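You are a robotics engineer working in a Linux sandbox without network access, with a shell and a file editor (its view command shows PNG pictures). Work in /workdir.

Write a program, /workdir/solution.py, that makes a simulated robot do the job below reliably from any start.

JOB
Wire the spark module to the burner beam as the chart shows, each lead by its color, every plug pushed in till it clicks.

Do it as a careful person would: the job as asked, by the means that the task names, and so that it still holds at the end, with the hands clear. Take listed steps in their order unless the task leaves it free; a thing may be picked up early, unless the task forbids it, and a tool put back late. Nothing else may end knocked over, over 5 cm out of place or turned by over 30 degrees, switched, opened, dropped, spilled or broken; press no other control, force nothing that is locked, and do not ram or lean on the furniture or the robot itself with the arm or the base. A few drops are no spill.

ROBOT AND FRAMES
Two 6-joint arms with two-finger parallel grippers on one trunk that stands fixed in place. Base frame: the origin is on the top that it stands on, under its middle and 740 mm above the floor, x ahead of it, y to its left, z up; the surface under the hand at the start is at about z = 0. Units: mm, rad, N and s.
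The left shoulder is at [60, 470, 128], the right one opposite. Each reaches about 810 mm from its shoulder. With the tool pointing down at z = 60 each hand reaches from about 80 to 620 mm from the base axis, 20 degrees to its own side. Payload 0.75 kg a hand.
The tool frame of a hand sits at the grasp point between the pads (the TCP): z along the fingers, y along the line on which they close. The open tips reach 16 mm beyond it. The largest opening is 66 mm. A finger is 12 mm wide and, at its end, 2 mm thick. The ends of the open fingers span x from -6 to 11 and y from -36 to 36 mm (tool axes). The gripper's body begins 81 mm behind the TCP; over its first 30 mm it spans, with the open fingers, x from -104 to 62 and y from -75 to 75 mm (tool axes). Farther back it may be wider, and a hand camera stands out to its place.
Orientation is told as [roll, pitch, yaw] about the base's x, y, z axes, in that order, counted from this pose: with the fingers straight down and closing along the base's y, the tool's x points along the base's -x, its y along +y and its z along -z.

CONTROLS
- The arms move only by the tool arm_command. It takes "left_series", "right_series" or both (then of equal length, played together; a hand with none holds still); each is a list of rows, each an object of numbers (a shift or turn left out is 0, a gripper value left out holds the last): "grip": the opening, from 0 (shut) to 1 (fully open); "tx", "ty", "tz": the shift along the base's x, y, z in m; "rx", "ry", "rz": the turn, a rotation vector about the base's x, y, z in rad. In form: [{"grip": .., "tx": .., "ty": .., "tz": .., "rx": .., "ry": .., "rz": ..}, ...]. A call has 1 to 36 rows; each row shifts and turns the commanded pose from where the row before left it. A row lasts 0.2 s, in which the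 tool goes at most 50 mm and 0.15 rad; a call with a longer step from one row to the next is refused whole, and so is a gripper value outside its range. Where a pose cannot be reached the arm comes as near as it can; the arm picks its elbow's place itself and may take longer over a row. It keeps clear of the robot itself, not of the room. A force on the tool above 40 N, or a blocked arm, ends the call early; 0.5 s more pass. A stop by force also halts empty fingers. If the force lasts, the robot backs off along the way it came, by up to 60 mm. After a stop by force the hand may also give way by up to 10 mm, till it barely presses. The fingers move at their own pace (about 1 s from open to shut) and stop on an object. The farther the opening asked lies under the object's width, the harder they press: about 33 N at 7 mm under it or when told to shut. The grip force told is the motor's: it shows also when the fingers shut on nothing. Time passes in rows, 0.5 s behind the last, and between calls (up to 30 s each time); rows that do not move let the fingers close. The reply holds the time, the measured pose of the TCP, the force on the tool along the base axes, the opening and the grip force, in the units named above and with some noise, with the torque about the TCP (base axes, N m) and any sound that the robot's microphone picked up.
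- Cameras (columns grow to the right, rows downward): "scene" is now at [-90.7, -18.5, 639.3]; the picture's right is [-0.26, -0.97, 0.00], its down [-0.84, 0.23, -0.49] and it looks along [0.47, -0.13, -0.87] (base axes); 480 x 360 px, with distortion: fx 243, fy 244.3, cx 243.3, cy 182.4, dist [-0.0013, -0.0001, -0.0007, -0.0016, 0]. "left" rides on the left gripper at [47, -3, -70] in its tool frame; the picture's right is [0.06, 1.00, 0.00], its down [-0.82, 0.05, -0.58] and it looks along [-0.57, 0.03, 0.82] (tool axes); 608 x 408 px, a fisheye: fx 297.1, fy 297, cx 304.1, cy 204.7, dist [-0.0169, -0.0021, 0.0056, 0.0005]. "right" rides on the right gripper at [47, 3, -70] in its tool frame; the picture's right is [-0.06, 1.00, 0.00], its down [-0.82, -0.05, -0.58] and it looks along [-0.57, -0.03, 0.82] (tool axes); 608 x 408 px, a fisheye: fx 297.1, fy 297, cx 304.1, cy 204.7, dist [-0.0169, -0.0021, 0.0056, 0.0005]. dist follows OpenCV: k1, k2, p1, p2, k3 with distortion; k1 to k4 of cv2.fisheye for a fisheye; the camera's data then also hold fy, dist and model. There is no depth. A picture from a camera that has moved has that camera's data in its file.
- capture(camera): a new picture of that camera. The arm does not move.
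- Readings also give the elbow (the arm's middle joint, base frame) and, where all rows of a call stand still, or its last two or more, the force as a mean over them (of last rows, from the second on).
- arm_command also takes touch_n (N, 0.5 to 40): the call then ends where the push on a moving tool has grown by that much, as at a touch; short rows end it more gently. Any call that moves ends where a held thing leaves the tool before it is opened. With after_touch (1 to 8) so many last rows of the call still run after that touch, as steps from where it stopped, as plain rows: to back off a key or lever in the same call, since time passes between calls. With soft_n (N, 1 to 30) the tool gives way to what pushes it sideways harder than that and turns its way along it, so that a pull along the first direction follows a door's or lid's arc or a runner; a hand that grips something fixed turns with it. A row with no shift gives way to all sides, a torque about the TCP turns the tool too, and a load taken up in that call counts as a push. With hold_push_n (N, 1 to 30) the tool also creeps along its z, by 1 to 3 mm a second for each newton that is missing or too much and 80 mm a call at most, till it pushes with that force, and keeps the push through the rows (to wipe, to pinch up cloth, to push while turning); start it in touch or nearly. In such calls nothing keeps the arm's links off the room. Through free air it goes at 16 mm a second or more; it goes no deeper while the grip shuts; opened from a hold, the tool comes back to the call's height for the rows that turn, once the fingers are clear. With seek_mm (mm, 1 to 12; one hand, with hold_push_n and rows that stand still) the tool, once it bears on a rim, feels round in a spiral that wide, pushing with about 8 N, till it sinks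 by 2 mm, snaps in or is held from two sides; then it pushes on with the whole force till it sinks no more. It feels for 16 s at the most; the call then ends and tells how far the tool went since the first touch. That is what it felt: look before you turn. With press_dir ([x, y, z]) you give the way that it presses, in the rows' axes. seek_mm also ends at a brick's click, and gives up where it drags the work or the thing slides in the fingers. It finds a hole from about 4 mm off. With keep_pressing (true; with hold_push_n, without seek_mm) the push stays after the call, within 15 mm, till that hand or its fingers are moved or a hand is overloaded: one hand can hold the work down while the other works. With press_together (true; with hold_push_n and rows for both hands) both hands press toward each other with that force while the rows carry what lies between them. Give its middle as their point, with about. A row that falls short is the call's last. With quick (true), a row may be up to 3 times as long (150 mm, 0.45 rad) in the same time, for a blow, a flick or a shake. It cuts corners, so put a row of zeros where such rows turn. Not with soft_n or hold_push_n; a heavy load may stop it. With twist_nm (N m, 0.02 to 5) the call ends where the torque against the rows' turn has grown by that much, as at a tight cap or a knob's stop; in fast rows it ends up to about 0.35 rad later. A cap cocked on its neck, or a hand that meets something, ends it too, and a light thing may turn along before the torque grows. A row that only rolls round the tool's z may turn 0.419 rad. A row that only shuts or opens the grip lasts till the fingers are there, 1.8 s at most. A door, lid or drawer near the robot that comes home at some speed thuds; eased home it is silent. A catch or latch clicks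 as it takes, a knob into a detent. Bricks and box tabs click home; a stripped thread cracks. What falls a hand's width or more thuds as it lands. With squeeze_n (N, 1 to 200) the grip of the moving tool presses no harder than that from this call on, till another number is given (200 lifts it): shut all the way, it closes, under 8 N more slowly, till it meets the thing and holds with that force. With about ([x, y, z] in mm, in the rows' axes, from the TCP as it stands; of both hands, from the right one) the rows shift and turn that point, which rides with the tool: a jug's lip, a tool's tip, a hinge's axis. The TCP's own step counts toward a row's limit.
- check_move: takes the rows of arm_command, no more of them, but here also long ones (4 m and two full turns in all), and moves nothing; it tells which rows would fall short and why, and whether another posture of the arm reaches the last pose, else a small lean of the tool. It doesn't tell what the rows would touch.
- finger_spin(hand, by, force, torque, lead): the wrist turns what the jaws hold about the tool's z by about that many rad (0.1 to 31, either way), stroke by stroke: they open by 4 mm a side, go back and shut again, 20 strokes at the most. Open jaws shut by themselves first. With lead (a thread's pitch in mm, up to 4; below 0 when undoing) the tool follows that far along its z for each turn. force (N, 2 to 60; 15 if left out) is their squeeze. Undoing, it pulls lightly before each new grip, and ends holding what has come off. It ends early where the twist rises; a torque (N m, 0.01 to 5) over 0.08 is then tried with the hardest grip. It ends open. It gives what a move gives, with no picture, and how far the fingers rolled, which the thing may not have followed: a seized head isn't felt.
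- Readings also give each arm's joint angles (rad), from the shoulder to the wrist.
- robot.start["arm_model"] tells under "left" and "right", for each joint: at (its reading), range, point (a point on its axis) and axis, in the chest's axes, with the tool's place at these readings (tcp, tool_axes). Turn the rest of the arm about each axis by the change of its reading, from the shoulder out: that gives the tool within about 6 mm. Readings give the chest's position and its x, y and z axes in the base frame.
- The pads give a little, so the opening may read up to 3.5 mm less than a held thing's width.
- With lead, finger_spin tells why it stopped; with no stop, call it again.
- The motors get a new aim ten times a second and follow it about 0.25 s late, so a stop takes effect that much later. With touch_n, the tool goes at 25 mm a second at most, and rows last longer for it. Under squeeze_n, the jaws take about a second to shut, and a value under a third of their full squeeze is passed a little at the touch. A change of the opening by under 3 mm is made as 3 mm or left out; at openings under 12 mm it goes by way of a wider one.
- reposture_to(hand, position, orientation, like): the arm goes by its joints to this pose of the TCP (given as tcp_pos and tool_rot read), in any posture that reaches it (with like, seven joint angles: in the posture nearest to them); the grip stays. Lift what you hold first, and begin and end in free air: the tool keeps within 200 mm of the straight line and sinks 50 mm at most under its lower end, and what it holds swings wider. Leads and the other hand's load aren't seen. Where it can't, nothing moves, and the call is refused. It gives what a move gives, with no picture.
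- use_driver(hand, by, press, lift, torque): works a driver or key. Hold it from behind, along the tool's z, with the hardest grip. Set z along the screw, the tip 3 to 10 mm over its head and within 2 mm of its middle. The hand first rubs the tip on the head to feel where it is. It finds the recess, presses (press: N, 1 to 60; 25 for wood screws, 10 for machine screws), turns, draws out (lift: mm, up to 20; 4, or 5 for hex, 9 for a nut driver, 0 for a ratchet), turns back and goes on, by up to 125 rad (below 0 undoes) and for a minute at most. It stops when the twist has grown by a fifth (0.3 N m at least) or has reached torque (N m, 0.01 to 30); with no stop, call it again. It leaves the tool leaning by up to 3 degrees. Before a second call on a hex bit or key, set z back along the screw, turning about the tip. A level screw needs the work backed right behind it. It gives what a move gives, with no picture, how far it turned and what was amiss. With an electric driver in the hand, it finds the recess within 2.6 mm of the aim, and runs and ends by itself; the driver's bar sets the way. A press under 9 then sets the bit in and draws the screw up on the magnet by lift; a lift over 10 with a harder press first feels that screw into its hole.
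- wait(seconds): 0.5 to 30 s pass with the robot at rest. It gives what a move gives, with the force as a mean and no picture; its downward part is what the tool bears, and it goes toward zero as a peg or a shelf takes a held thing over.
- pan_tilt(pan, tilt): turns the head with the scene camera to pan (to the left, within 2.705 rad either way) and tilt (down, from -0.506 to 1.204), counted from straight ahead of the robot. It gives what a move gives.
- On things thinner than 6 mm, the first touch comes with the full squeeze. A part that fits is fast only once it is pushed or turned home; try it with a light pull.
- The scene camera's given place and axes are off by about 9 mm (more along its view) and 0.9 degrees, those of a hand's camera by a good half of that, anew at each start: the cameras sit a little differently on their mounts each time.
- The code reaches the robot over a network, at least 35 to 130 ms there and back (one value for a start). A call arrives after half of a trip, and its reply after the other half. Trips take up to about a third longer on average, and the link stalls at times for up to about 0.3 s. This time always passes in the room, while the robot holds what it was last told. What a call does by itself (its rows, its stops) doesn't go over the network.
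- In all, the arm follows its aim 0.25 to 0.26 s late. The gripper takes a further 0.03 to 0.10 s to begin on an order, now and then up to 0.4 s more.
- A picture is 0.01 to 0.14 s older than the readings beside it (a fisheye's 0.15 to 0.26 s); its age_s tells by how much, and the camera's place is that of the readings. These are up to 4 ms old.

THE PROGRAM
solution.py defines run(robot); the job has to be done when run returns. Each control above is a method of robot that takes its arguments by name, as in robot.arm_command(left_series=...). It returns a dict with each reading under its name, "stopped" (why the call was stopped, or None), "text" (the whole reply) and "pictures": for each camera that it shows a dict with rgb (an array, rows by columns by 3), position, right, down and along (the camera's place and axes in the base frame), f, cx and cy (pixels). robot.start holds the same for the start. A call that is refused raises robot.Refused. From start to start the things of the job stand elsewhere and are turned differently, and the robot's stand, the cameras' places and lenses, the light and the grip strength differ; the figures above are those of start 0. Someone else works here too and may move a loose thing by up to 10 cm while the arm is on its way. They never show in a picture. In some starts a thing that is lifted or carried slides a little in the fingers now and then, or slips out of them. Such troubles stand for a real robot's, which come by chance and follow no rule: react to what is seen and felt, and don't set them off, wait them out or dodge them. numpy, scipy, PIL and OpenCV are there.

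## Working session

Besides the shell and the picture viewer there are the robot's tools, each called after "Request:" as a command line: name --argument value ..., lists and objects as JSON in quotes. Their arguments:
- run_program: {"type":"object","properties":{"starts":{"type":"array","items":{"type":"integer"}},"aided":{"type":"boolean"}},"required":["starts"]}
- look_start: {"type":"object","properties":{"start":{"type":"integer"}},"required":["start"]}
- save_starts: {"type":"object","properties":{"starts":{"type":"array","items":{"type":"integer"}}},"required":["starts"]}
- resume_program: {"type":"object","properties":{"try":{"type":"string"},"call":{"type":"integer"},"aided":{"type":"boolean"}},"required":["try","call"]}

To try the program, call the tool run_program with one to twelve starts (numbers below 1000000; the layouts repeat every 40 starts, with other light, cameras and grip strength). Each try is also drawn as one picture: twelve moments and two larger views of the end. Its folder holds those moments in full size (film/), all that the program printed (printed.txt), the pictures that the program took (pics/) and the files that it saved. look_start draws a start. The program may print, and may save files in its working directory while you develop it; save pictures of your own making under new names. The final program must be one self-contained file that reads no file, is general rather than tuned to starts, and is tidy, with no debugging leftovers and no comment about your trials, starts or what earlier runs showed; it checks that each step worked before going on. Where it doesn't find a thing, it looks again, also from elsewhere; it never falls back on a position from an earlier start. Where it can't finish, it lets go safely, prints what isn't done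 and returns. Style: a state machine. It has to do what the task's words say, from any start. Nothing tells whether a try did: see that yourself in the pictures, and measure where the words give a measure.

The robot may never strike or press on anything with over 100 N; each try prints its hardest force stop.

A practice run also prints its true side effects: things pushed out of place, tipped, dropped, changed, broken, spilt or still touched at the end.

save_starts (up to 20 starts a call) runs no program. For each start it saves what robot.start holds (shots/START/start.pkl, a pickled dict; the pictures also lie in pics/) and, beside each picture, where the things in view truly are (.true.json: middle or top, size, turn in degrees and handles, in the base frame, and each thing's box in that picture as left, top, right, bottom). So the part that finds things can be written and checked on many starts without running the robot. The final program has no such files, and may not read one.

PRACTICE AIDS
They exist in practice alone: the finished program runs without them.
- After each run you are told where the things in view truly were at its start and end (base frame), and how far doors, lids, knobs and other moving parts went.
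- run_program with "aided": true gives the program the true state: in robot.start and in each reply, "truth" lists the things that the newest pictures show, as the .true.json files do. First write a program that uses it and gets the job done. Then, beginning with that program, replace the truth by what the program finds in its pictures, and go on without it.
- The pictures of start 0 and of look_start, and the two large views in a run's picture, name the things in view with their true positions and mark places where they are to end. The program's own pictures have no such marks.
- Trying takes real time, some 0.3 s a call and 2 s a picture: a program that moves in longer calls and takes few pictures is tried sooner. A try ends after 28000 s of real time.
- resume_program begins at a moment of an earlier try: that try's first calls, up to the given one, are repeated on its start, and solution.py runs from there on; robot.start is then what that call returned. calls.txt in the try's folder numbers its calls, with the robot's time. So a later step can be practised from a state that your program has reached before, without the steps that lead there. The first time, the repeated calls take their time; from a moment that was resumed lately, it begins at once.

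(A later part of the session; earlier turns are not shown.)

```bash
cd /workdir; sed -n 420,604p src/p5_job.py; cat dev/debug.py; cat dev/build.sh dev/brief.sh dev/ed.py
```

```text
            self.held = inv(arm.pose) @ plug
        elif self.probe > 2:
            raise Trouble(f'the {self.colour} plug is not to be made out in the fingers')
        shift, rotation = difference(self.reference, self.held)
        if np.linalg.norm(shift) > 1.5 or np.linalg.norm(rotation) > 0.08:
            self.reference = self.held
        return view

    def set_down(self, spot):
        arm = self.arm
        pose = spot @ inv(self.held)
        self.sightings[self.colour].append(spot)
        arm.fly(raised(pose, 45))
        arm.move(raised(pose, 1.5), pace=12)
        arm.grip(24.0)
        self.held = None
        arm.move(raised(pose, 50), pace=15)

    def lay_down(self):
        self.set_down(self.errand.target)
        return State.CHOOSE

    # ------------------------------------------------------------ plugging in

    def pin_offset(self):
        """Where the pin's tip is, counted from the mouth of its socket."""
        return carry(self.arm.pose @ self.held, PIN_TIP) - self.errand.socket.place

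    def pin_at(self, depth):
        """The hand's pose that puts the pin's tip so deep into the socket, or before it if negative."""
        return shifted(self.errand.target, (depth - PIN_LENGTH) * AHEAD + PROBES[self.probe]) @ inv(self.held)

    def align(self):
        """Bring the pin up to its hole; the last stretch always runs forward, so that friction acts alike."""
        arm = self.arm
        if not self.probe:
            arm.fly(raised(self.pin_at(-40), 6))
            self.check_hold()
        guided = self.probe
        for depth in (-14, -4, -4, -14, -4, -4)[bool(self.probe):]:
            shift, rotation = difference(self.first_hold, self.held)
            if np.linalg.norm(shift) > 7 or np.linalg.norm(rotation) > 0.25:
                raise Trouble(f'the {self.colour} plug has shifted too far in the fingers')
            run_up = [self.pin_at(depth - 7)] * int(self.pin_offset()[0] > depth - 4)
            arm.move(*run_up, self.pin_at(depth), pace=8)
            guided = self.check_hold().marks or guided
            if guided and depth > -5 and np.linalg.norm((self.pin_offset() - PROBES[self.probe])[1:]) < 1.6:
                return State.PUSH
        raise Trouble(f'the {self.colour} plug does not line up with its socket')

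    def push(self):
        """Push in short steps till the plug clicks and goes no deeper; push hard only with the pin in its hole."""
        arm, socket = self.arm, self.errand.socket
        forces, depth, eye = list(PUSH_FORCES), max(self.pin_offset()[0], -1), (arm.pose @ arm.locator.mount)[:3, 3]
        self.clicked.discard(socket)
        for step in range(16):
            try:
                arm.move(self.pin_at(depth + 2), pace=3, push=forces[0])
            except Trouble:
                if socket in self.clicked:
                    return State.RELEASE
                if not arm.clicked:
                    raise
            before, depth = depth, self.pin_offset()[0]
            if arm.clicked:
                self.clicked.add(socket)
                forces = [HOMING_FORCE]
            elif socket in self.clicked and depth < before + 1:
                return State.RELEASE
            elif step and socket not in self.clicked and depth < before + (0.7 if depth < 7 else 1.5):
                if depth < 7 or len(forces) < len(PUSH_FORCES):
                    self.check_hold()
                    depth = self.pin_offset()[0]
                forces.pop(0)
                if depth < 4.5 or not forces:
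                    break
        if depth > 7.5 or socket in self.clicked:
            return State.RELEASE
        if depth < 4.5:
            sight = unit(carry(arm.pose @ self.held, PIN_TIP) - eye)
            shift = -0.6 * np.clip(depth - 0.5, -3, 3) * sight / sight[0]
            self.held = self.reference = shifted(self.held, arm.pose[:3, :3].T @ shift)
        arm.move(shifted(arm.pose, -(max(depth, 0) + 9) * AHEAD), pace=6)
        self.probe += 1
        if self.probe == len(PROBES):
            raise Trouble(f'the {self.colour} plug does not go in')
        self.check_hold()
        return State.ALIGN

    def release(self):
        arm, socket = self.arm, self.errand.socket
        arm.move(arm.pose)
        arm.grip(23.0)
        self.held = None
        self.seated.add(socket)
        self.unchecked.append(socket)
        arm.move(shifted(arm.pose, [-4, 0, 22]), shifted(arm.pose, [-15, 0, 45]), pace=12)
        return State.CHECK

    def check(self):
        """Look whether a plug is home; one that stands out of its socket is to be pushed again."""
        socket = self.unchecked.pop()
        colour = next(colour for colour, sockets in self.chart.items() if socket in sockets)
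        gap = self.protrusion(socket, colour)
        if gap < (HOME_GAP if self.attempts[socket] < 2 else 2 * HOME_GAP):
            return State.CHOOSE
        self.colour = colour
        self.attempts[socket] += 1
        if gap == np.inf or self.attempts[socket] > 6:
            self.seated.remove(socket)
            self.attempts[colour] += ERRANDS_PER_LEAD * (gap < np.inf)
            raise Trouble(f'the {colour} plug is not home in {socket.part} socket {socket.label}')
        self.errand = cheapest([(cost, Errand(grip, shifted(target, -gap * AHEAD), target, socket))
                                for grip, (cost, target) in self.ways_in(socket).items()], 'way to the socket')
        return State.RESEAT

    def protrusion(self, socket, colour):
        """How far a socket's plug stands out from home; infinite if the hole is empty."""
        for height, pitches in ((50, (0.4, 0.6)), (80, (0.25, 0.5))):
            view = self.look_from([raised(home(socket) @ grasp_pose(pitch, -20, GRIP_DEPTH), height) for pitch in pitches])
            plug = view and refit_plug(view, colour, home(socket), SEATED_DOUBT, (12, 1.5))
            if view and match(view, HOLES[socket], 2.5)[0] > 0.8:
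                return np.inf
            if plug is not None:
                return home(socket)[0, 3] - plug[0, 3]
        return 0.0 if socket in self.clicked else CATCH_GAP

    def reseat(self):
        self.use(self.errand.grip.arm)
        self.plug, self.inspected = self.errand.plug, False
        self.arm.fly(raised(self.plug @ grip_pose(self.errand.grip), 45), opening=23.0)
        if not self.descend(GRIP_ALONG, 23.0, SEATED_DOUBT):
            raise Trouble(f'the fingers do not get down round the {self.colour} plug')
        return State.GRASP

    # ------------------------------------------------------------ ending and setbacks

    def inspect(self):
        """Look once more at every plug, since later work may have pulled on it."""
        if self.inspected:
            return State.FINISH
        self.inspected = True
        self.unchecked = sorted(self.seated, key=lambda socket: self.arm.sign * socket.place[1])
        return State.CHOOSE

    def recover(self):
        """Lay down what the hand holds, open it and rise; then take the job up again."""
        if self.attempts[State.RECOVER] > (60 if self.chart else 3):
            return State.FINISH
        self.let_go()
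        return State.CHOOSE if self.chart else State.FIND_BEAM

    def let_go(self):
        arm = self.arm
        if arm is None:
            return
        if self.held is not None:
            plug = arm.pose @ self.held
            spot = lying((min(plug[0, 3], -130), plug[1, 3]), yaw_of(plug))
            if self.holding():
                arm.move(shifted(arm.pose, -max(plug[0, 3] + 50, 0) * AHEAD), pace=8)
                self.set_down(spot)
                return
            self.sightings[self.colour].append(spot)
            self.held = None
        arm.grip(max(arm.opening, 24.0))
        arm.move(raised(arm.pose, max(80 - arm.pose[2, 3], 0)), pace=15)

    def finish(self):
        if self.attempts[State.FINISH] < 4:
            self.let_go()
            for arm in self.arms:
                self.park(arm)
        undone = [f'{colour} to {socket.part} socket {socket.label}'
                  for colour in self.chart for socket in self.open_sockets(colour)]
        if not self.chart:
            print('Not done: no lead is wired, as the chart has not been read.')
        elif undone:
            print('Not done: ' + ', '.join(undone) + '.')
        else:
            print('All leads are plugged in as the chart shows.')


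def run(robot):
    Job(robot).run()


# ================================================================ development wrapper
import pickle as _pk, time as _tm, traceback as _tb
np.set_printoptions(precision=1, suppress=True, linewidth=220)
_LOG = []; _SNAP = {}; _G = {'n': 0, 'pic': 0, 'truth': None, 'job': None, 't0': _tm.time(), 'sim': 0}
_OUT = open('trace.txt', 'w')
def _p(*a):
    print(*a, file=_OUT, flush=True)
class _Robot:
    def __init__(s, r): s.r = r; s.start = r.start; s.Refused = r.Refused
    def __getattr__(s, k):
        f = getattr(s.r, k)
        def g(**kw):
            rep = f(**kw); _G['n'] += 1; _G['rep'] = rep
            _G['sim'] = rep.get('time_s', _G['sim'])
            if rep.get('pictures'):
                _G['pic'] += 1; _G['truth'] = rep.get('truth')
                _G['raw'] = {c: {a: b for a, b in p.items() if a != 'rgb'} for c, p in rep['pictures'].items()}
            if rep.get('heard'): _p('     HEARD', rep['heard'])
            if rep.get('stopped'): _p('     STOPPED', rep['stopped'])
            return rep
        return g
def _pose(T): return f"{T[:3,3]} y{np.degrees(yaw_of(T)):.1f} r{np.degrees(np.arcsin(T[2,0])):.1f}"
def _truth(colour):
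    return ' '.join(f"T{t['centre']} y{t['yaw']+90:.0f} r{t['tilt']-90:.0f}" for t in (_G['truth'] or []) if t['name'] == colour + ' plug')
def _wrap(owner, name, after):
    f = getattr(owner, name) if not isinstance(owner, dict) else owner[name]
    def g(*a, **k):
        r = f(*a, **k); after(r, *a, **k); return r
    if isinstance(owner, dict): owner[name] = g
    else: setattr(owner, name, g)
def _moved(r, arm, *goals, **k):
    s, w = difference(goals[-1], arm.pose)
    _p(f"   #{_G['n']} {arm.side[0]} mv {goals[-1][:3,3]} err {s} rot {np.degrees(w)} F {arm.force} w {arm.opening} {k.get('push') or ''} st {arm.strain(arm.angles):.2f}")
_MOV = []
_move0 = Arm.move
def _move(arm, *goals, **k):
    d = dict(side=arm.side, start=arm.angles, way0=arm.lag.way.copy(), aim0=arm.aim, path=arm.route(goals, k.get('pace', 42.0)), k=k, state=_G.get('state'), work=arm.locator.parts()[1], w=arm.opening)
    _move0(arm, *goals, **k)
    d.update(n=_G['n'], end=arm.angles, way=arm.lag.way.copy(), aim=arm.aim, force=arm.force, torque=_G['rep'][arm.side + '_wrist_torque']); _MOV.append(d); _moved(None, arm, *goals, **k)
Arm.move = _move
_wrap(Arm, 'grip', lambda r, arm, o: _p(f"   #{_G['n']} grip {o} -> {arm.opening} sq {arm.squeeze}"))
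_look0 = Arm.look
def _look(arm, seated=(), held=None):
    b = arm.pose; t = _tm.process_time(); pre = (arm.locator.state.copy(), arm.locator.cover.copy()); v = _look0(arm, seated, held)
    _p(f"   #{_G['n']} pic{_G['pic']} {arm.side[0]} marks {len(v.marks)} jump {difference(b, arm.pose)[0]} cpu {_tm.process_time()-t:.1f}")
    _LOG.append(dict(n=_G['n'], pic=_G['pic'], side=arm.side, raw=_G['raw'][arm.side], pose=v.pose, mount=v.mount, opening=v.opening, marks=v.marks, seated=[tuple(s) for s in seated],
                     held=held, truth=_G['truth'], angles=arm.angles, pre=pre, work=arm.locator.parts()[1], fits=[], state=_G.get('state'), colour=_G['job'].colour))
    return v
Arm.look = _look
def _refit(r, view, colour, expected, *a):
    _LOG[-1]['fits'].append((colour, expected, r, a))
    _p('     refit', colour, 'NONE' if r is None else _pose(r) + f" d {(inv(expected) @ r)[:3,3]}", _truth(colour))
_wrap(globals(), 'refit_plug', _refit)
def _found(r, view, colour):
    for q, T in r: _LOG[-1]['fits'].append((colour, None, T, q))
    if _G.get('state') != 'calibrate': _p('     found', colour, [f"{q:.2f} " + _pose(T) for q, T in r], _truth(colour))
_wrap(globals(), 'find_plugs', _found)
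_wrap(globals(), 'fit_mount', lambda r, *a: _p('     mount', r[0][:3, 3], '%.2f' % r[1]))
_wrap(globals(), 'read_chart', lambda r, v: _p('     chart', r and {c: (a.label, b.label) for c, (a, b) in r.items()}))
_wrap(Job, 'check_hold', lambda r, j: _p('     pin', j.pin_offset() if j.errand.socket else '', 'held', j.held[:3, 3], 'vs first', *[x * k for x, k in zip(difference(j.first_hold, j.held), (1, 57.3))]))
_wrap(Job, 'protrusion', lambda r, j, s, c: _p('     gap', c, s[:2], '%.1f' % r))
def _state(name):
    f = getattr(Job, name)
    def g(job):
        _G['state'] = name
        _p(f"{name.upper()} {job.colour} #{_G['n']} sim {_G['sim']:.0f} real {_tm.time()-_G['t0']:.0f}")
        if name in ('choose', 'uncover', 'inspect'):
            _SNAP[_G['n'], name] = _pk.dumps(dict(n=_G['n'], arms=[{k: v for k, v in vars(a).items() if k not in ('robot', 'locator', 'chain', 'lag')} | {'lagv': {k: v for k, v in vars(a.lag).items() if k != 'chain'}} | {'loc': {k: v for k, v in vars(a.locator).items() if k != 'chain'}} for a in job.arms],
                          arm=job.arm.side, chart={c: [tuple(s) for s in p] for c, p in job.chart.items()}, seated=[tuple(s) for s in job.seated], sightings=job.sightings, colour=job.colour, plug=job.plug, state=name))
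        try: r = f(job)
        except Trouble as e: _p('  TROUBLE', e); raise
        if name == 'plan' and r == State.REACH:
            e = job.errand; _p('   errand', e.grip.arm.side, e.grip.pitch, e.grip.flipped, _pose(e.plug), '->', e.socket and e.socket[:2], _pose(e.target), 'roll %.2f' % e.target[2, 1])
        if name == 'calibrate':
            for c, s in job.sightings.items(): _p('   ', c, [_pose(T) for T in s])
            for a in job.arms: _p('   ', a.side, np.degrees(a.locator.state[:6]), a.locator.state[6:9], np.degrees(a.locator.state[9]))
        return r
    setattr(Job, name, g)
for _s in State: _state(_s.name.lower())
_LIMIT = None
def run(robot):
    job = _G['job'] = Job(_Robot(robot))
    try: job.run()
    except Exception: _tb.print_exc(); _p(_tb.format_exc())
    finally:
        _pk.dump(_LOG, open('log.pkl', 'wb')); _pk.dump(_SNAP, open('snaps.pkl', 'wb')); _pk.dump((_MOV, {k: v for k, v in robot.start.items() if k != 'pictures'}), open('moves.pkl', 'wb'))
        print('calls', _G['n'], 'pics', _G['pic'], 'sim', _G['sim'], 'real %.0f' % (_tm.time() - _G['t0']), ' '.join(f"{getattr(k, 'name', getattr(k, 'label', k))}:{v}" for k, v in job.attempts.items() if getattr(k, 'name', '') in ('', 'UNCOVER', 'RECOVER', 'RESEAT', 'LAY_DOWN', 'PUSH')))
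#!/bin/bash
# build.sh [extra dev files]: the library goes to dev/lib.py, the program to solution.py
cd /workdir; cat src/p?_*.py > dev/lib.py
if [ $# -gt 0 ]; then if [ "$1" = final ]; then cp dev/lib.py solution.py; else cat dev/lib.py "$@" > solution.py; fi; fi
#!/bin/bash
# brief.sh RUN: errands and troubles
d=$(ls -d /workdir/runs/$(printf %03d ${1%%_*})_start${1##*_}); awk '/pic[0-9]+/{match($0,/pic[0-9]+/);p=substr($0,RSTART,RLENGTH)} /^CHOOSE|^INSPECT/{c=$3} /errand/{print c, p, $0} /TROUBLE|STOPPED|^UNCOVER|Traceback|Error/{print "      ", p, substr($0,1,110)} /HEARD/{print "      ",p,$0}' $d/trace.txt | sed 's/  */ /g; s/ r0.0//g' | cut -c1-170
def edit(path, *pairs):
    path='/workdir/src/'+[f for f in __import__('os').listdir('/workdir/src') if f.startswith(path)][0]
    s=open(path).read()
    for a,b in pairs:
        assert s.count(a)==1,(path,a,s.count(a))
        s=s.replace(a,b)
    open(path,'w').write(s)
def between(path,a,b,new):
    path='/workdir/src/'+[f for f in __import__('os').listdir('/workdir/src') if f.startswith(path)][0]
    s=open(path).read();i=s.index(a);j=s.index(b,i);open(path,'w').write(s[:i]+new+s[j:])
```

```bash
cd /workdir; cat src/p4_arm.py; cat src/p3_leads.py
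```

```text
# ---------------------------------------------------------------- one arm

class Trouble(Exception):
    """A step has not worked."""


class Lag:
    """Learns how far an arm's joints stay behind their commands.

    Its state holds, for each joint, the friction, the sag under the arm's weight and a rest that fades as
    the arm moves on. The first six rows of its covariance tell how well the commanded pose is known.
    """

    FRICTION = np.array([2.8, 15.5, 8, 2.8, 4, 2.6]) * 1e-3
    SAG = np.array([0, 46, 16, 20, 30, 0]) * 1e-6
    SCATTER = np.array([1.2, 1.5, 2, 2.5, 2.5, 2.5]) * 1e-3
    AIM, REST = np.array([6, 6, 6, 0.015, 0.015, 0.015]), np.full(6, 3.5e-3)

    def __init__(self, chain):
        self.chain = chain
        self.way = np.zeros(6)
        self.state = np.r_[self.FRICTION, self.SAG, np.zeros(6)]
        self.first = np.diag(np.r_[self.AIM, 5e-4 + 0.15 * self.FRICTION, 2e-7 + 0.25 * self.SAG, self.REST]) ** 2
        self.cover = self.first.copy()

    def slopes(self, angles):
        return np.hstack([np.diag(self.way), np.diag(self.chain.jacobian(angles)[1][2]), np.eye(6)])

    def command(self, before, angles):
        """What to command so that the joints, coming from before, come to rest at these angles."""
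        self.way = np.where(np.abs(angles - before) > 0.0005, np.sign(angles - before), self.way)
        return angles + self.slopes(angles) @ self.state

    def forget_aim(self):
        self.cover[:6, :6] += np.diag(self.AIM) ** 2

    def learn(self, command, start, end):
        """Take in how a move has ended; returns the pose that it must truly have been aimed at.

        An end far from the expected one counts for little, since the hand may have touched something.
        """
        keep = np.r_[np.ones(18), np.full(6, np.exp(-np.linalg.norm(end - start) - 0.03))]
        self.state *= keep[6:]
        self.cover = self.cover * np.outer(keep, keep) + (1.002 - keep ** 2) * self.first
        pose, jacobian = self.chain.jacobian(end)
        surprise = command - end - self.slopes(end) @ self.state
        telling = (np.abs(end - start) > 0.002) | (surprise * self.way > 0)
        slopes = np.hstack([inv(jacobian) @ block_diag(np.eye(3), pose[:3, :3]), self.slopes(end)])[telling]
        trust = inv(slopes @ self.cover @ slopes.T + np.diag(self.SCATTER[telling] ** 2))
        oddness = max(surprise[telling] @ trust @ surprise[telling] / 20, 1)
        gain = self.cover @ slopes.T @ trust / oddness ** 2
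        change = gain @ np.clip(surprise[telling], -0.03, 0.03)
        self.state += change[6:]
        self.cover -= gain @ slopes @ self.cover
        self.cover = (self.cover + self.cover.T) / 2 + 0.03 * min(oddness - 1, 3) * self.first
        return shifted(self.chain.pose(command), -change[:3]) @ frame(axes=turn(-change[3:6]))


class Arm:
    """Moves one hand to true poses in the work frame, making up for the joints' friction and sag."""

    STIFFNESS = np.array([170, 250, 350, 100, 160, 30]) * 1e3
    HULL = np.array([[x, y, -81] for x in (-104, -20, 62) for y in (-75, 0, 75)]
                    + [[x, y, -110] for x in (-104, 62) for y in (-75, 75)]
                    + [[65, y, -60] for y in (-20, 20)]
                    + [[x, side * y, z] for side in (1, -1)
                       for z, y, *xs in ((16, 14, -3, 7), (0, 20, -6, 11), (-15, 25, -8, 15), (-30, 30, -11, 17),
                                         (-36, 37, -12, 20), (-42, 53, -14, 24), (-50, 75, -20, 26)) for x in xs])

    def __init__(self, robot, side):
        self.robot, self.side, self.sign = robot, side, SIDES[side]
        self.chain = Chain(robot.start, side)
        self.locator = Locator(self.chain, 480 * AHEAD)
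        self.read(robot.start)
        self.aim = self.chain.pose(self.angles)
        self.lag = Lag(self.chain)

    @property
    def pose(self):
        return self.locator.tool(self.angles)

    def station(self, x, out, z, pitch=0.0):
        """A hand pose that is given from the robot's base, out mm to this arm's own side."""
        return inv(self.locator.parts()[1]) @ frame([x, out * self.sign, z], hand_axes(pitch=pitch))

    def read(self, reply):
        def reading(name):
            return np.array(reply[f'{self.side}_{name}'], float)

        pose = frame(reading('tcp_pos'), Rotation.from_euler('xyz', reading('tool_rot')).as_matrix() @ FINGERS_DOWN)
        self.angles = self.chain.solve(pose, reading('joint angles')[self.chain.moving])[0]
        self.opening, self.squeeze = float(reading('grip_width')), float(reading('gripper_force'))
        self.force = reading('force')
        self.clicked = any(sound in str(reply.get('heard')) for sound in ('snap', 'click'))

    def strain(self, angles):
        """Nil for an easy posture; over 1 near full stretch, a straight wrist or a joint's limit."""
        room = np.minimum(angles - self.chain.limits[:, 0], self.chain.limits[:, 1] - angles).min()
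        return max((1.05 - angles[2]) / 0.55, (0.7 - angles[4]) / 0.45, (0.35 - room) / 0.25, 0)

    def collides(self, pose, seated):
        x, y, z = carry(pose, self.HULL).T
        top = np.where(np.abs(y) < 25, BUTTON[2] + 10, MODULE_HEIGHT + 4)
        module = (x > -1.5) & (np.abs(y) < MODULE_HALF_WIDTH + 4) & (z < top)
        beam = (x > MODULE_DEPTH - 3) & (np.abs(y) < BEAM_HALF_WIDTH + 25) & (z < BEAM_HEIGHT + 10)
        plugs = [(x > socket.place[0] - 55) & (np.hypot(y - socket.place[1], z - SOCKET_HEIGHT) < 11)
                 for socket in seated]
        in_base = carry(self.locator.parts()[1] @ pose, np.vstack([self.HULL, [[0, 0, -200]]]))
        return ((module | beam | (x > 150) | (z < -4)).any() or np.any(plugs)
                or np.linalg.norm(in_base[:, :2], axis=1).min() < 85
                or np.linalg.norm(in_base[:, :2] - self.chain.points[0, :2], axis=1).min() < 130)

    def effort(self, poses, seated=()):
        """The worst strain over the poses; infinite if one is out of reach or would collide."""
        worst = 0.0
        for pose in poses:
            in_base = self.locator.parts()[1] @ pose
            if self.chain.stretch(in_base) > 0.985 or self.collides(pose, seated):
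                return np.inf
            swing = np.arctan2(*(in_base[:2, 3] - self.chain.points[0, :2])[::-1])
            twist = wrap(np.arctan2(-in_base[0, 1], in_base[1, 1]) - swing)
            sense = self.chain.axes[0, 2]
            angles, miss = self.locator.solve(pose, np.array([sense * swing, 0.7, 1.3, 0, 1.1, -sense * twist]))
            worst = max(worst, self.strain(angles))
            if miss > 0.5 or worst > 1:
                return np.inf
        return worst

    def route(self, goals, pace):
        """Joint angles along straight lines through the goals, with a rest at each."""
        path, angles, pose = [], self.angles, self.pose
        for goal in goals:
            shift, rotation = difference(pose, goal)
            count = int(max(np.linalg.norm(shift) / pace, np.linalg.norm(rotation) / 0.12)) + 1
            for share in np.arange(1, count + 1) / count:
                between = frame(pose[:3, 3] + share * shift, turn(share * rotation) @ pose[:3, :3])
                angles, miss = self.locator.solve(between, angles)
                if miss > 3:
                    raise Trouble(f'the {self.side} arm cannot reach there')
                path.append(angles)
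            path.append(angles)
            pose = goal
        return path

    def send(self, rows):
        before = self.angles
        for first in range(0, len(rows), 36):
            reply = self.robot.arm_command(**{f'{self.side}_series': rows[first:first + 36]})
            self.read(reply)
            if reply['stopped']:
                self.aim = self.chain.pose(self.angles)
                self.lag.forget_aim()
                raise Trouble(f"the {self.side} arm was stopped: {reply['stopped']}")
        self.locator.travel(400 * np.linalg.norm(self.angles - before))

    def move(self, *goals, pace=42.0, opening=None, push=None):
        """Go through the goals; with push, end by pressing along the work frame's x with that force."""
        start, rows = self.angles, []
        path = self.route(goals, pace)
        loads = np.zeros(len(path))
        if push is not None:
            path += [path[-1]] * 2
            loads = np.r_[loads[1:], 0.5, 1, 1] * push
        lever = self.chain.jacobian(path[-1])[1][:3].T @ self.locator.parts()[1][:3, 0] / self.STIFFNESS
        for before, angles, load in zip([start] + path, path, loads):
            command = self.lag.command(before, angles) + load * lever
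            aim = self.chain.pose(command)
            shift, rotation = difference(self.aim, aim)
            count = int(max(np.linalg.norm(shift) / 49, np.linalg.norm(rotation) / 0.145)) + 1
            steps = np.r_[shift / 1000, rotation] / count
            rows += [dict(zip(('tx', 'ty', 'tz', 'rx', 'ry', 'rz'), steps.tolist())) for _ in range(count)]
            self.aim = aim
        if opening is not None:
            rows[0]['grip'] = opening / FULL_OPENING
        self.send(rows)
        if push is None:
            self.aim = self.lag.learn(command, start, self.angles)

    def fly(self, goal, opening=None):
        """Go to the goal by a way that stays above the plugs and off the beam."""
        def clear(pose, front, floor):
            x, y, z = pose[:3, 3]
            return frame([min(x, front), y, max(z, floor)], pose[:3, :3])

        stops = [self.pose]
        for stop in (clear(self.pose, np.inf, 55), clear(self.pose, -65, 80), clear(goal, -65, 80)):
            if min(distance(stop, stops[-1]), distance(stop, goal)) > 10:
                stops.append(stop)
        self.move(*stops[1:], goal, opening=opening)

    def grip(self, opening):
        self.send([{'grip': min(opening / FULL_OPENING, 1.0)}, {'tx': 0.0}, {'tx': 0.0}])

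    def picture(self):
        return View(self.robot.capture(camera=self.side)['pictures'][self.side])

    def look(self, seated=(), held=None):
        """A picture with its pose corrected by the sockets in view, and with the fingers masked."""
        view = self.picture()
        view.mount, view.opening = self.locator.mount, self.opening
        view.pose = self.pose @ view.mount
        hide_fingers(view, self.opening + 3.2 * (held is not None))
        past_fingers = view.open.copy()
        for plug in [home(socket) for socket in seated] + ([] if held is None else [self.pose @ held]):
            view.open[plug_patch(view, plug, 0.8)] = 0
        view.marks = self.locator.register(view, self.angles, seated)
        view.open, view.seated = past_fingers, [home(socket) for socket in seated]
        return view


def home(socket):
    """The pose of a plug that is pushed all the way into a socket."""
    return frame(socket.place - BARREL_HALF * AHEAD)


def grasp_pose(pitch, along, depth, flipped=False):
    """The tool's pose in a plug's or cable's frame: pads at x = along, fingertips depth under the axis."""
    height = 16.3 * np.cos(pitch) + 7.3 * np.sin(pitch) - depth
    ahead = (height - 2.3 * np.sin(pitch)) * np.tan(pitch) - 2.3 * np.cos(pitch)
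    return (frame(along * AHEAD, turn(UP * np.pi * flipped))
            @ frame([-ahead, 0, height], hand_axes(pitch=pitch)))


# ---------------------------------------------------------------- leads and plugs

def lying(place, yaw):
    return frame([place[0], place[1], BARREL_RADIUS], turn(UP * yaw))


def yaw_of(pose):
    return np.arctan2(pose[1, 0], pose[0, 0])


def front_of_beam(points, margin=0.0):
    """Which points lie on the robot's side of the module and the beam."""
    x, y = points[..., 0], np.abs(points[..., 1])
    limit = np.where(y < MODULE_HALF_WIDTH + margin, 0, np.where(y < BEAM_HALF_WIDTH + 25, MODULE_DEPTH, 150))
    return x < limit - margin


def ring_patches(view, colour):
    """The pixels where a ring round a beam socket could be mistaken for a plug of this colour."""
    patches = np.zeros(view.grey.shape, np.uint8)
    circle = (RING_RADIUS + 2) * np.array([np.cos(angle) * LEFT + np.sin(angle) * UP for angle in np.arange(0, 6.2, 0.3)])
    for socket in SOCKETS:
        alike = colour == 'white' or (colour, socket.label) == ('yellow', 'GND')
        if alike and socket.part == 'beam' and (socket.place - view.eye) @ view.pose[:3, 2] > 20:
            cv2.fillPoly(patches, [np.int32(np.round(view.project(socket.place + circle)))], 1)
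    return patches > 0


class Colours:
    """For each lead's colour, how strongly each pixel of a view shows it."""

    def __init__(self, view):
        self.ground = view.on_level(np.stack(np.indices(view.grey.shape)[::-1], -1), 0.0)
        self.table = ((view.open > 0) & front_of_beam(self.ground)
                      & (np.abs(self.ground[..., :2] - [-200, 0]) < [350, 650]).all(-1))
        rgb = cv2.GaussianBlur(view.rgb, (0, 0), 0.6)
        bare = self.table & (rgb.min(2) > 0.72 * rgb.max(2)) & (view.grey > 45)
        cast = np.median(rgb[bare], 0) if bare.sum() > 500 else np.full(3, 110, np.float32)
        level = cast.mean()
        hue, saturation, value = np.moveaxis(cv2.cvtColor(rgb * level / cast, cv2.COLOR_RGB2HSV), 2, 0)
        chroma, pale = saturation * value, (1 - saturation) * value
        small = np.where(bare, pale, level)[::4, ::4].astype(np.uint8)
        around = cv2.resize(cv2.medianBlur(small, 25), hue.shape[::-1]).astype(np.float32)
        self.field = {'white': pale / (0.6 * around + 1)}
        self.mask = {'white': (pale > 1.22 * around) & (saturation < 0.25)}
        for colour, middle in HUES.items():
            off = np.abs((hue - middle + 180) % 360 - 180)
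            self.field[colour] = chroma / level * np.clip((1.6 - off / (14 if middle < 90 else 30)) / 0.6, 0, 1)
            half = 0.4 * cv2.dilate(self.field[colour], np.ones((5, 5)))
            self.mask[colour] = (self.field[colour] > np.maximum(half, 0.25)) & (saturation > 0.33)
        self.vague = {colour: ring_patches(view, colour) for colour in COLOURS}
        for colour in COLOURS:
            self.mask[colour] &= ~self.vague[colour]
        self.in_shade = dict(self.mask, white=(pale > 0.65 * around) & (saturation < 0.25))
        self.any = np.any(list(self.mask.values()), 0) & self.table

    def foreign(self, colour):
        return np.any([mask for other, mask in self.mask.items() if other != colour], 0) & ~self.mask[colour]


def plug_outline(pose, eye, sided=None):
    """Points on a plug's silhouette, the outline's direction there, and points inside behind them."""
    local = carry(inv(pose), eye)
    near = unit(local * [0, 1, 1])
    side = np.cross(AHEAD, near)
    sided = local[0] if sided is None else sided
    graze = np.arccos(min(BARREL_RADIUS / (local @ near), 1))
    rows = []
    for end, shares in ((1, np.linspace(-0.75, 0.75, 11)), (-1, np.array([-0.88, -0.75, -0.62, 0.62, 0.75, 0.88]))):
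        angles = np.pi - shares * (np.pi - graze) if end * sided > BARREL_HALF else shares * graze
        rows += [(end * BARREL_HALF, BARREL_RADIUS, angle, 0) for angle in angles]
    for angle in (-graze, graze):
        rows += [(along, BARREL_RADIUS, angle, 1) for along in np.linspace(-11.5, 11.5, 8)]
    for angle in (-np.pi / 2, np.pi / 2):
        rows += [(along, radius, angle, 1) for along, radius in ((-21, 3.1), (-28, 2), (-32, 2), (-36, 2))]
    along, radius, angle, lengthwise = np.array(rows).T[:, :, None]
    spoke = np.cos(angle) * near + np.sin(angle) * side
    directions = np.where(lengthwise, AHEAD, np.cross(AHEAD, spoke))
    cores = np.where(lengthwise, along, 0.5 * along) * AHEAD
    return carry(pose, along * AHEAD + radius * spoke), directions @ pose[:3, :3].T, carry(pose, cores)


FRONT, BARREL, TAIL = slice(0, 11), slice(0, 33), slice(33, 41)


def plug_contour(view, pose):
    """The silhouette's pixel places, its outward normals, and which points no finger hides."""
    points, directions, cores = plug_outline(pose, view.eye)
    pixels, normals = outward(view, points, directions)
    normals *= np.sign(((pixels - view.project(cores)) * normals).sum(1))[:, None]
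    in_tool = carry(view.mount @ inv(view.pose), points)
    if np.linalg.norm(in_tool[0]) > 40:
        return pixels, normals, view.sees(pixels)
    sight = np.linspace(in_tool, 0.5 * (in_tool + view.mount[:3, 3]), 25)
    return pixels, normals, ~in_finger(sight, view.opening, 0.8).any(0)


def best_shift(view, colour, poses, reach):
    """Of the poses, each shifted by up to reach along and across, the one whose outline fits best."""
    field, vague = view.colours.field[colour], view.colours.vague[colour]
    shifts = np.mgrid[-reach[0]:reach[0] + 0.1:1.5, -reach[1]:reach[1] + 0.1:1.5, 0:1].reshape(3, -1).T
    options = []
    for pose in poses:
        pixels, normals, _ = plug_contour(view, pose)
        pixels = pixels + (view.project(carry(pose, shifts)) - view.project(pose[:3, 3]))[:, None]
        gap = max(1.5, 1.3 / view.grain(pose[:3, 3])) * normals
        falls = np.clip(sample(field, pixels - gap) - sample(field, pixels + gap), -0.2, 0.7)
        scores = np.where(hits(vague, pixels), 0.15, falls).mean(1)
        options.append((scores.max(), pose @ frame(shifts[scores.argmax()])))
    return max(options, key=lambda option: option[0])[1]


def fit_plug(view, colour, expected, start, spread):
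    """Fit a plug's pose to the edges of its colour; spread holds the doubts about the expected pose.

    Returns the pose and, for each outline point, whether it is in view and whether an edge bears it out.
    """
    def posed(state):
        return expected @ frame(state[:3], turn(UP * state[3]) @ turn(LEFT * state[4]))

    step = inv(expected) @ start
    inset = -0.12 if colour == 'white' else -0.35
    state = np.r_[step[:3, 3], yaw_of(step), -step[2, 0], 0]
    grain = view.grain(start[:3, 3])
    foreign, vague = view.colours.foreign(colour), view.colours.vague[colour]
    for reach in (2.0, 1.2, 0.8):
        sided = carry(inv(posed(state)), view.eye)[0]
        pixels, normals, shown = plug_contour(view, posed(state))
        edges, falls = find_edges(view.colours.field[colour], pixels, normals, max(1.5, round(reach / grain)))
        shown &= ~(hits(foreign, pixels - max(1.5, 0.8 / grain) * normals) | hits(vague, pixels) | hits(vague, edges))
        weights = shown * np.clip(falls / 0.15 - 0.3, 0, 1) / 0.3
        weights[TAIL] *= min(0.3 * grain, 1)

        def misses(state):
            outline = view.project(plug_outline(posed(state), view.eye, sided)[0])
            return ((outline - edges) * normals).sum(1) + inset + state[5]

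        state = estimate(np.zeros(6), np.diag([*spread, 0.08]) ** 2, lambda s: misses(s) * weights, state, 3)[0]
    return posed(state), shown, shown & (np.abs(misses(state)) < max(0.9, 0.6 / grain)) & (falls > 0.07)


def agreement(view, colour, fit, least):
    """How well a fit's outline and inside agree with the picture, if at least so many points should show."""
    pose, shown, borne = fit
    middle = view.project(pose[:3, 3])
    inside = middle + (plug_contour(view, pose)[0][BARREL] - middle) * np.array([0.3, 0.7])[:, None, None]
    clear = ~hits(view.colours.foreign(colour) | view.colours.vague[colour], inside)
    masks = view.colours.in_shade if distance(pose, view.pose) < 160 else view.colours.mask
    filling = hits(masks[colour], inside)[clear].sum() / max(clear.sum(), 0.5 * clear.size)
    return borne[BARREL].sum() / max(shown[BARREL].sum(), least) * min(filling / 0.9, 1)


def find_plugs(view, colour):
    """The plugs of one colour that lie on the table in this view, as (quality, pose), the best first."""
    colours = view.colours
    mask = cv2.morphologyEx((colours.mask[colour] & colours.table).astype(np.uint8), cv2.MORPH_CLOSE, np.ones((2, 2)))
    crossed = cv2.dilate(colours.foreign(colour).astype(np.uint8), np.ones((3, 3)))
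    mask |= cv2.morphologyEx(mask, cv2.MORPH_CLOSE, np.ones((9, 9))) & crossed
    grain = view.grain(colours.ground)
    thickness = cv2.distanceTransform(mask, cv2.DIST_L2, 5) * grain * (grain < 1.9)
    for plug in view.seated:
        thickness[plug_patch(view, plug, 1.5)] = 0
    plugs = []
    for _ in range(10):
        pixel = np.unravel_index(thickness.argmax(), thickness.shape)
        if thickness[pixel] < 3.6:
            break
        place = view.on_level(pixel[::-1], BARREL_RADIUS)
        start = best_shift(view, colour, [lying(place, yaw) for yaw in np.radians(np.arange(0, 360, 10))], (12, 3))
        pose, _, borne = fit = fit_plug(view, colour, start, start, (4, 4, 2.5, 0.2, 0.08))
        quality = agreement(view, colour, fit, 26)
        thickness[np.linalg.norm(colours.ground - colours.ground[pixel], axis=-1) < 7] = 0
        if quality > 0.4 and borne[FRONT].mean() > 0.15:
            plugs.append((quality + 0.2 * borne[TAIL].mean(), pose))
            cv2.fillConvexPoly(thickness, cv2.convexHull(np.int32(plug_contour(view, pose)[0][BARREL])), 0)
    plugs = best_first(plugs)
    return [plug for rank, plug in enumerate(plugs) if all(distance(plug[1], other) > 11 for _, other in plugs[:rank])]


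def best_first(plugs):
    return sorted(plugs, key=lambda plug: -plug[0])


def pooled(old, new):
    """The plugs of two views together; of a plug that both show, the better sighting is kept."""
    kept = []
    for plug in new:
        twin = min(old, key=lambda other: distance(other[1], plug[1]), default=None)
        if twin and distance(twin[1], plug[1]) < 22:
            old = [other for other in old if other is not twin]
            plug = best_first([plug, twin])[0]
        kept.append(plug)
    return best_first(old + kept)


def refit_plug(view, colour, expected, spread, reach, rises=(0,)):
    """Find a plug again close to where it is expected; None if the picture does not bear it out."""
    fit = fit_plug(view, colour, expected, expected, spread)
    quality = agreement(view, colour, fit, 9)
    if quality < 0.85:
        for rise in rises:
            start = best_shift(view, colour, [expected @ frame(axes=turn(LEFT * rise))], reach)
            other = fit_plug(view, colour, expected, start, spread)
            if agreement(view, colour, other, 9) > quality + 0.05:
                fit, quality = other, agreement(view, colour, other, 9)
    return fit[0] if quality > 0.5 else None


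def plug_patch(view, pose, margin):
    """The pixels that a plug covers with its pin and the start of its cable, widened by margin mm."""
    def rim(along, radius):
        angles = np.linspace(0, 2 * np.pi, 16)
        return np.c_[np.full(16, along), (radius + margin) * np.cos(angles), (radius + margin) * np.sin(angles)]

    patch = np.zeros(view.grey.shape, np.uint8)
    for rims in ([rim(BARREL_HALF + margin, BARREL_RADIUS), rim(-BARREL_HALF - margin, BARREL_RADIUS),
                  rim(BOOT_END - 15, CABLE_RADIUS)], [rim(BARREL_HALF, PIN_RADIUS), rim(PIN_TIP[0], PIN_RADIUS)]):
        hull = cv2.convexHull(np.int32(np.round(view.project(carry(pose, np.vstack(rims))))))
        cv2.fillConvexPoly(patch, hull, 1)
    return patch > 0


def share_of(view, mask, pose, lengthwise, sideways, heights):
    """The share of a box in the pose's frame, given by its ranges, whose picture lies in the mask."""
    points = np.stack(np.meshgrid(np.linspace(*lengthwise, 13), np.linspace(*sideways, 13), heights), -1)
    return hits(mask, view.project(carry(pose, points))).mean()


def trace_cable(view, colour, plug):
    """Frames along a plug's cable, 5 mm apart, each with x toward the plug."""
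    place, yaw = carry(plug, BOOT_END * AHEAD), yaw_of(plug)
    bends, course, gaps = np.linspace(-0.4, 0.4, 17), [], 0
    while len(course) < 26 and gaps < 4:
        place[2] = max(place[2] - 0.5, CABLE_RADIUS)
        probes = place - np.array([heading(yaw + bend) for bend in bends])[:, None] * np.arange(3, 16, 3)[:, None]
        pixels = view.project(probes)
        strength = np.minimum(sample(view.colours.field[colour], pixels), 2).mean(1)
        yaw += bends[(ndimage.gaussian_filter1d(strength, 1.5, mode='nearest') - 0.1 * np.abs(bends)).argmax()]
        place = place - 5 * heading(yaw)
        pixel = view.project(place[None])
        on_cable = view.sees(pixel)[0] and hits(view.colours.mask[colour], pixel)[0]
        gaps = 0 if on_cable else gaps + 1
        course.append(frame(place, turn(UP * yaw)) if on_cable else None)
    return course


# ---------------------------------------------------------------- the chart

def label_score(box, label):
    """How well a label fits the white lettering in a box of the chart."""
    half_width, height = (28, 15.5) if len(label) > 1 else (14, 23)
    return max(cv2.matchTemplate(box, render(Drawing(label, share * height), (half_width, 13), 1.0, (1.2, 1.2)),
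                                 cv2.TM_CCOEFF_NORMED).max() for share in (0.92, 1, 1.08))


def read_chart(view):
    """The two sockets for each colour as the chart shows them, or None if this view does not tell."""
    pixels = view.upright(CHART_MIDDLE, 260, 170, 1.0, CHART_LEAN)
    grey = sample(view.grey, pixels)
    down, across = np.abs(np.mgrid[-100:101, -42:43])
    pattern = np.float32((across > CHART_BOX[0]) | (np.abs(wrap(2 * np.pi * down / CHART_ROW_PITCH))
                                                    > 2 * np.pi * CHART_BOX[1] / CHART_ROW_PITCH))
    fits = cv2.matchTemplate(grey, pattern, cv2.TM_CCOEFF_NORMED)
    columns, ends = [], []
    for part, half in zip(('module', 'beam'), np.array_split(np.arange(fits.shape[1]), 2)):
        top, left = np.unravel_index(fits[:, half].argmax(), fits[:, half].shape)
        boxes = [(half[left] + 42, top + 100 + round(row * CHART_ROW_PITCH)) for row in range(-2, 3)]
        sockets = [socket for socket in SOCKETS if socket.part == part]
        scores = np.array([[label_score(grey[y - 17:y + 18, x - 33:x + 34], socket.label) for socket in sockets]
                           for x, y in boxes])
        rows, picks = linear_sum_assignment(-scores)
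        if scores[rows, picks].min() < 0.55:
            return None
        columns.append(np.array(boxes))
        ends.append([sockets[pick] for pick in picks])
    strengths = []
    for left, right in zip(*columns):
        line = np.linspace(left, right, 40)[7:-7, None] + [[0, below] for below in range(-2, 17)]
        strengths.append([np.median(np.ptp(sample(sample(view.colours.field[colour], pixels), line), axis=1))
                          for colour in HUES] + [0.2])
    rows, picks = linear_sum_assignment(strengths, maximize=True)
    if np.array(strengths)[rows, picks].min() < 0.2:
        return None
    return {COLOURS[pick]: pair for pick, pair in zip(picks, zip(*ends))}
```

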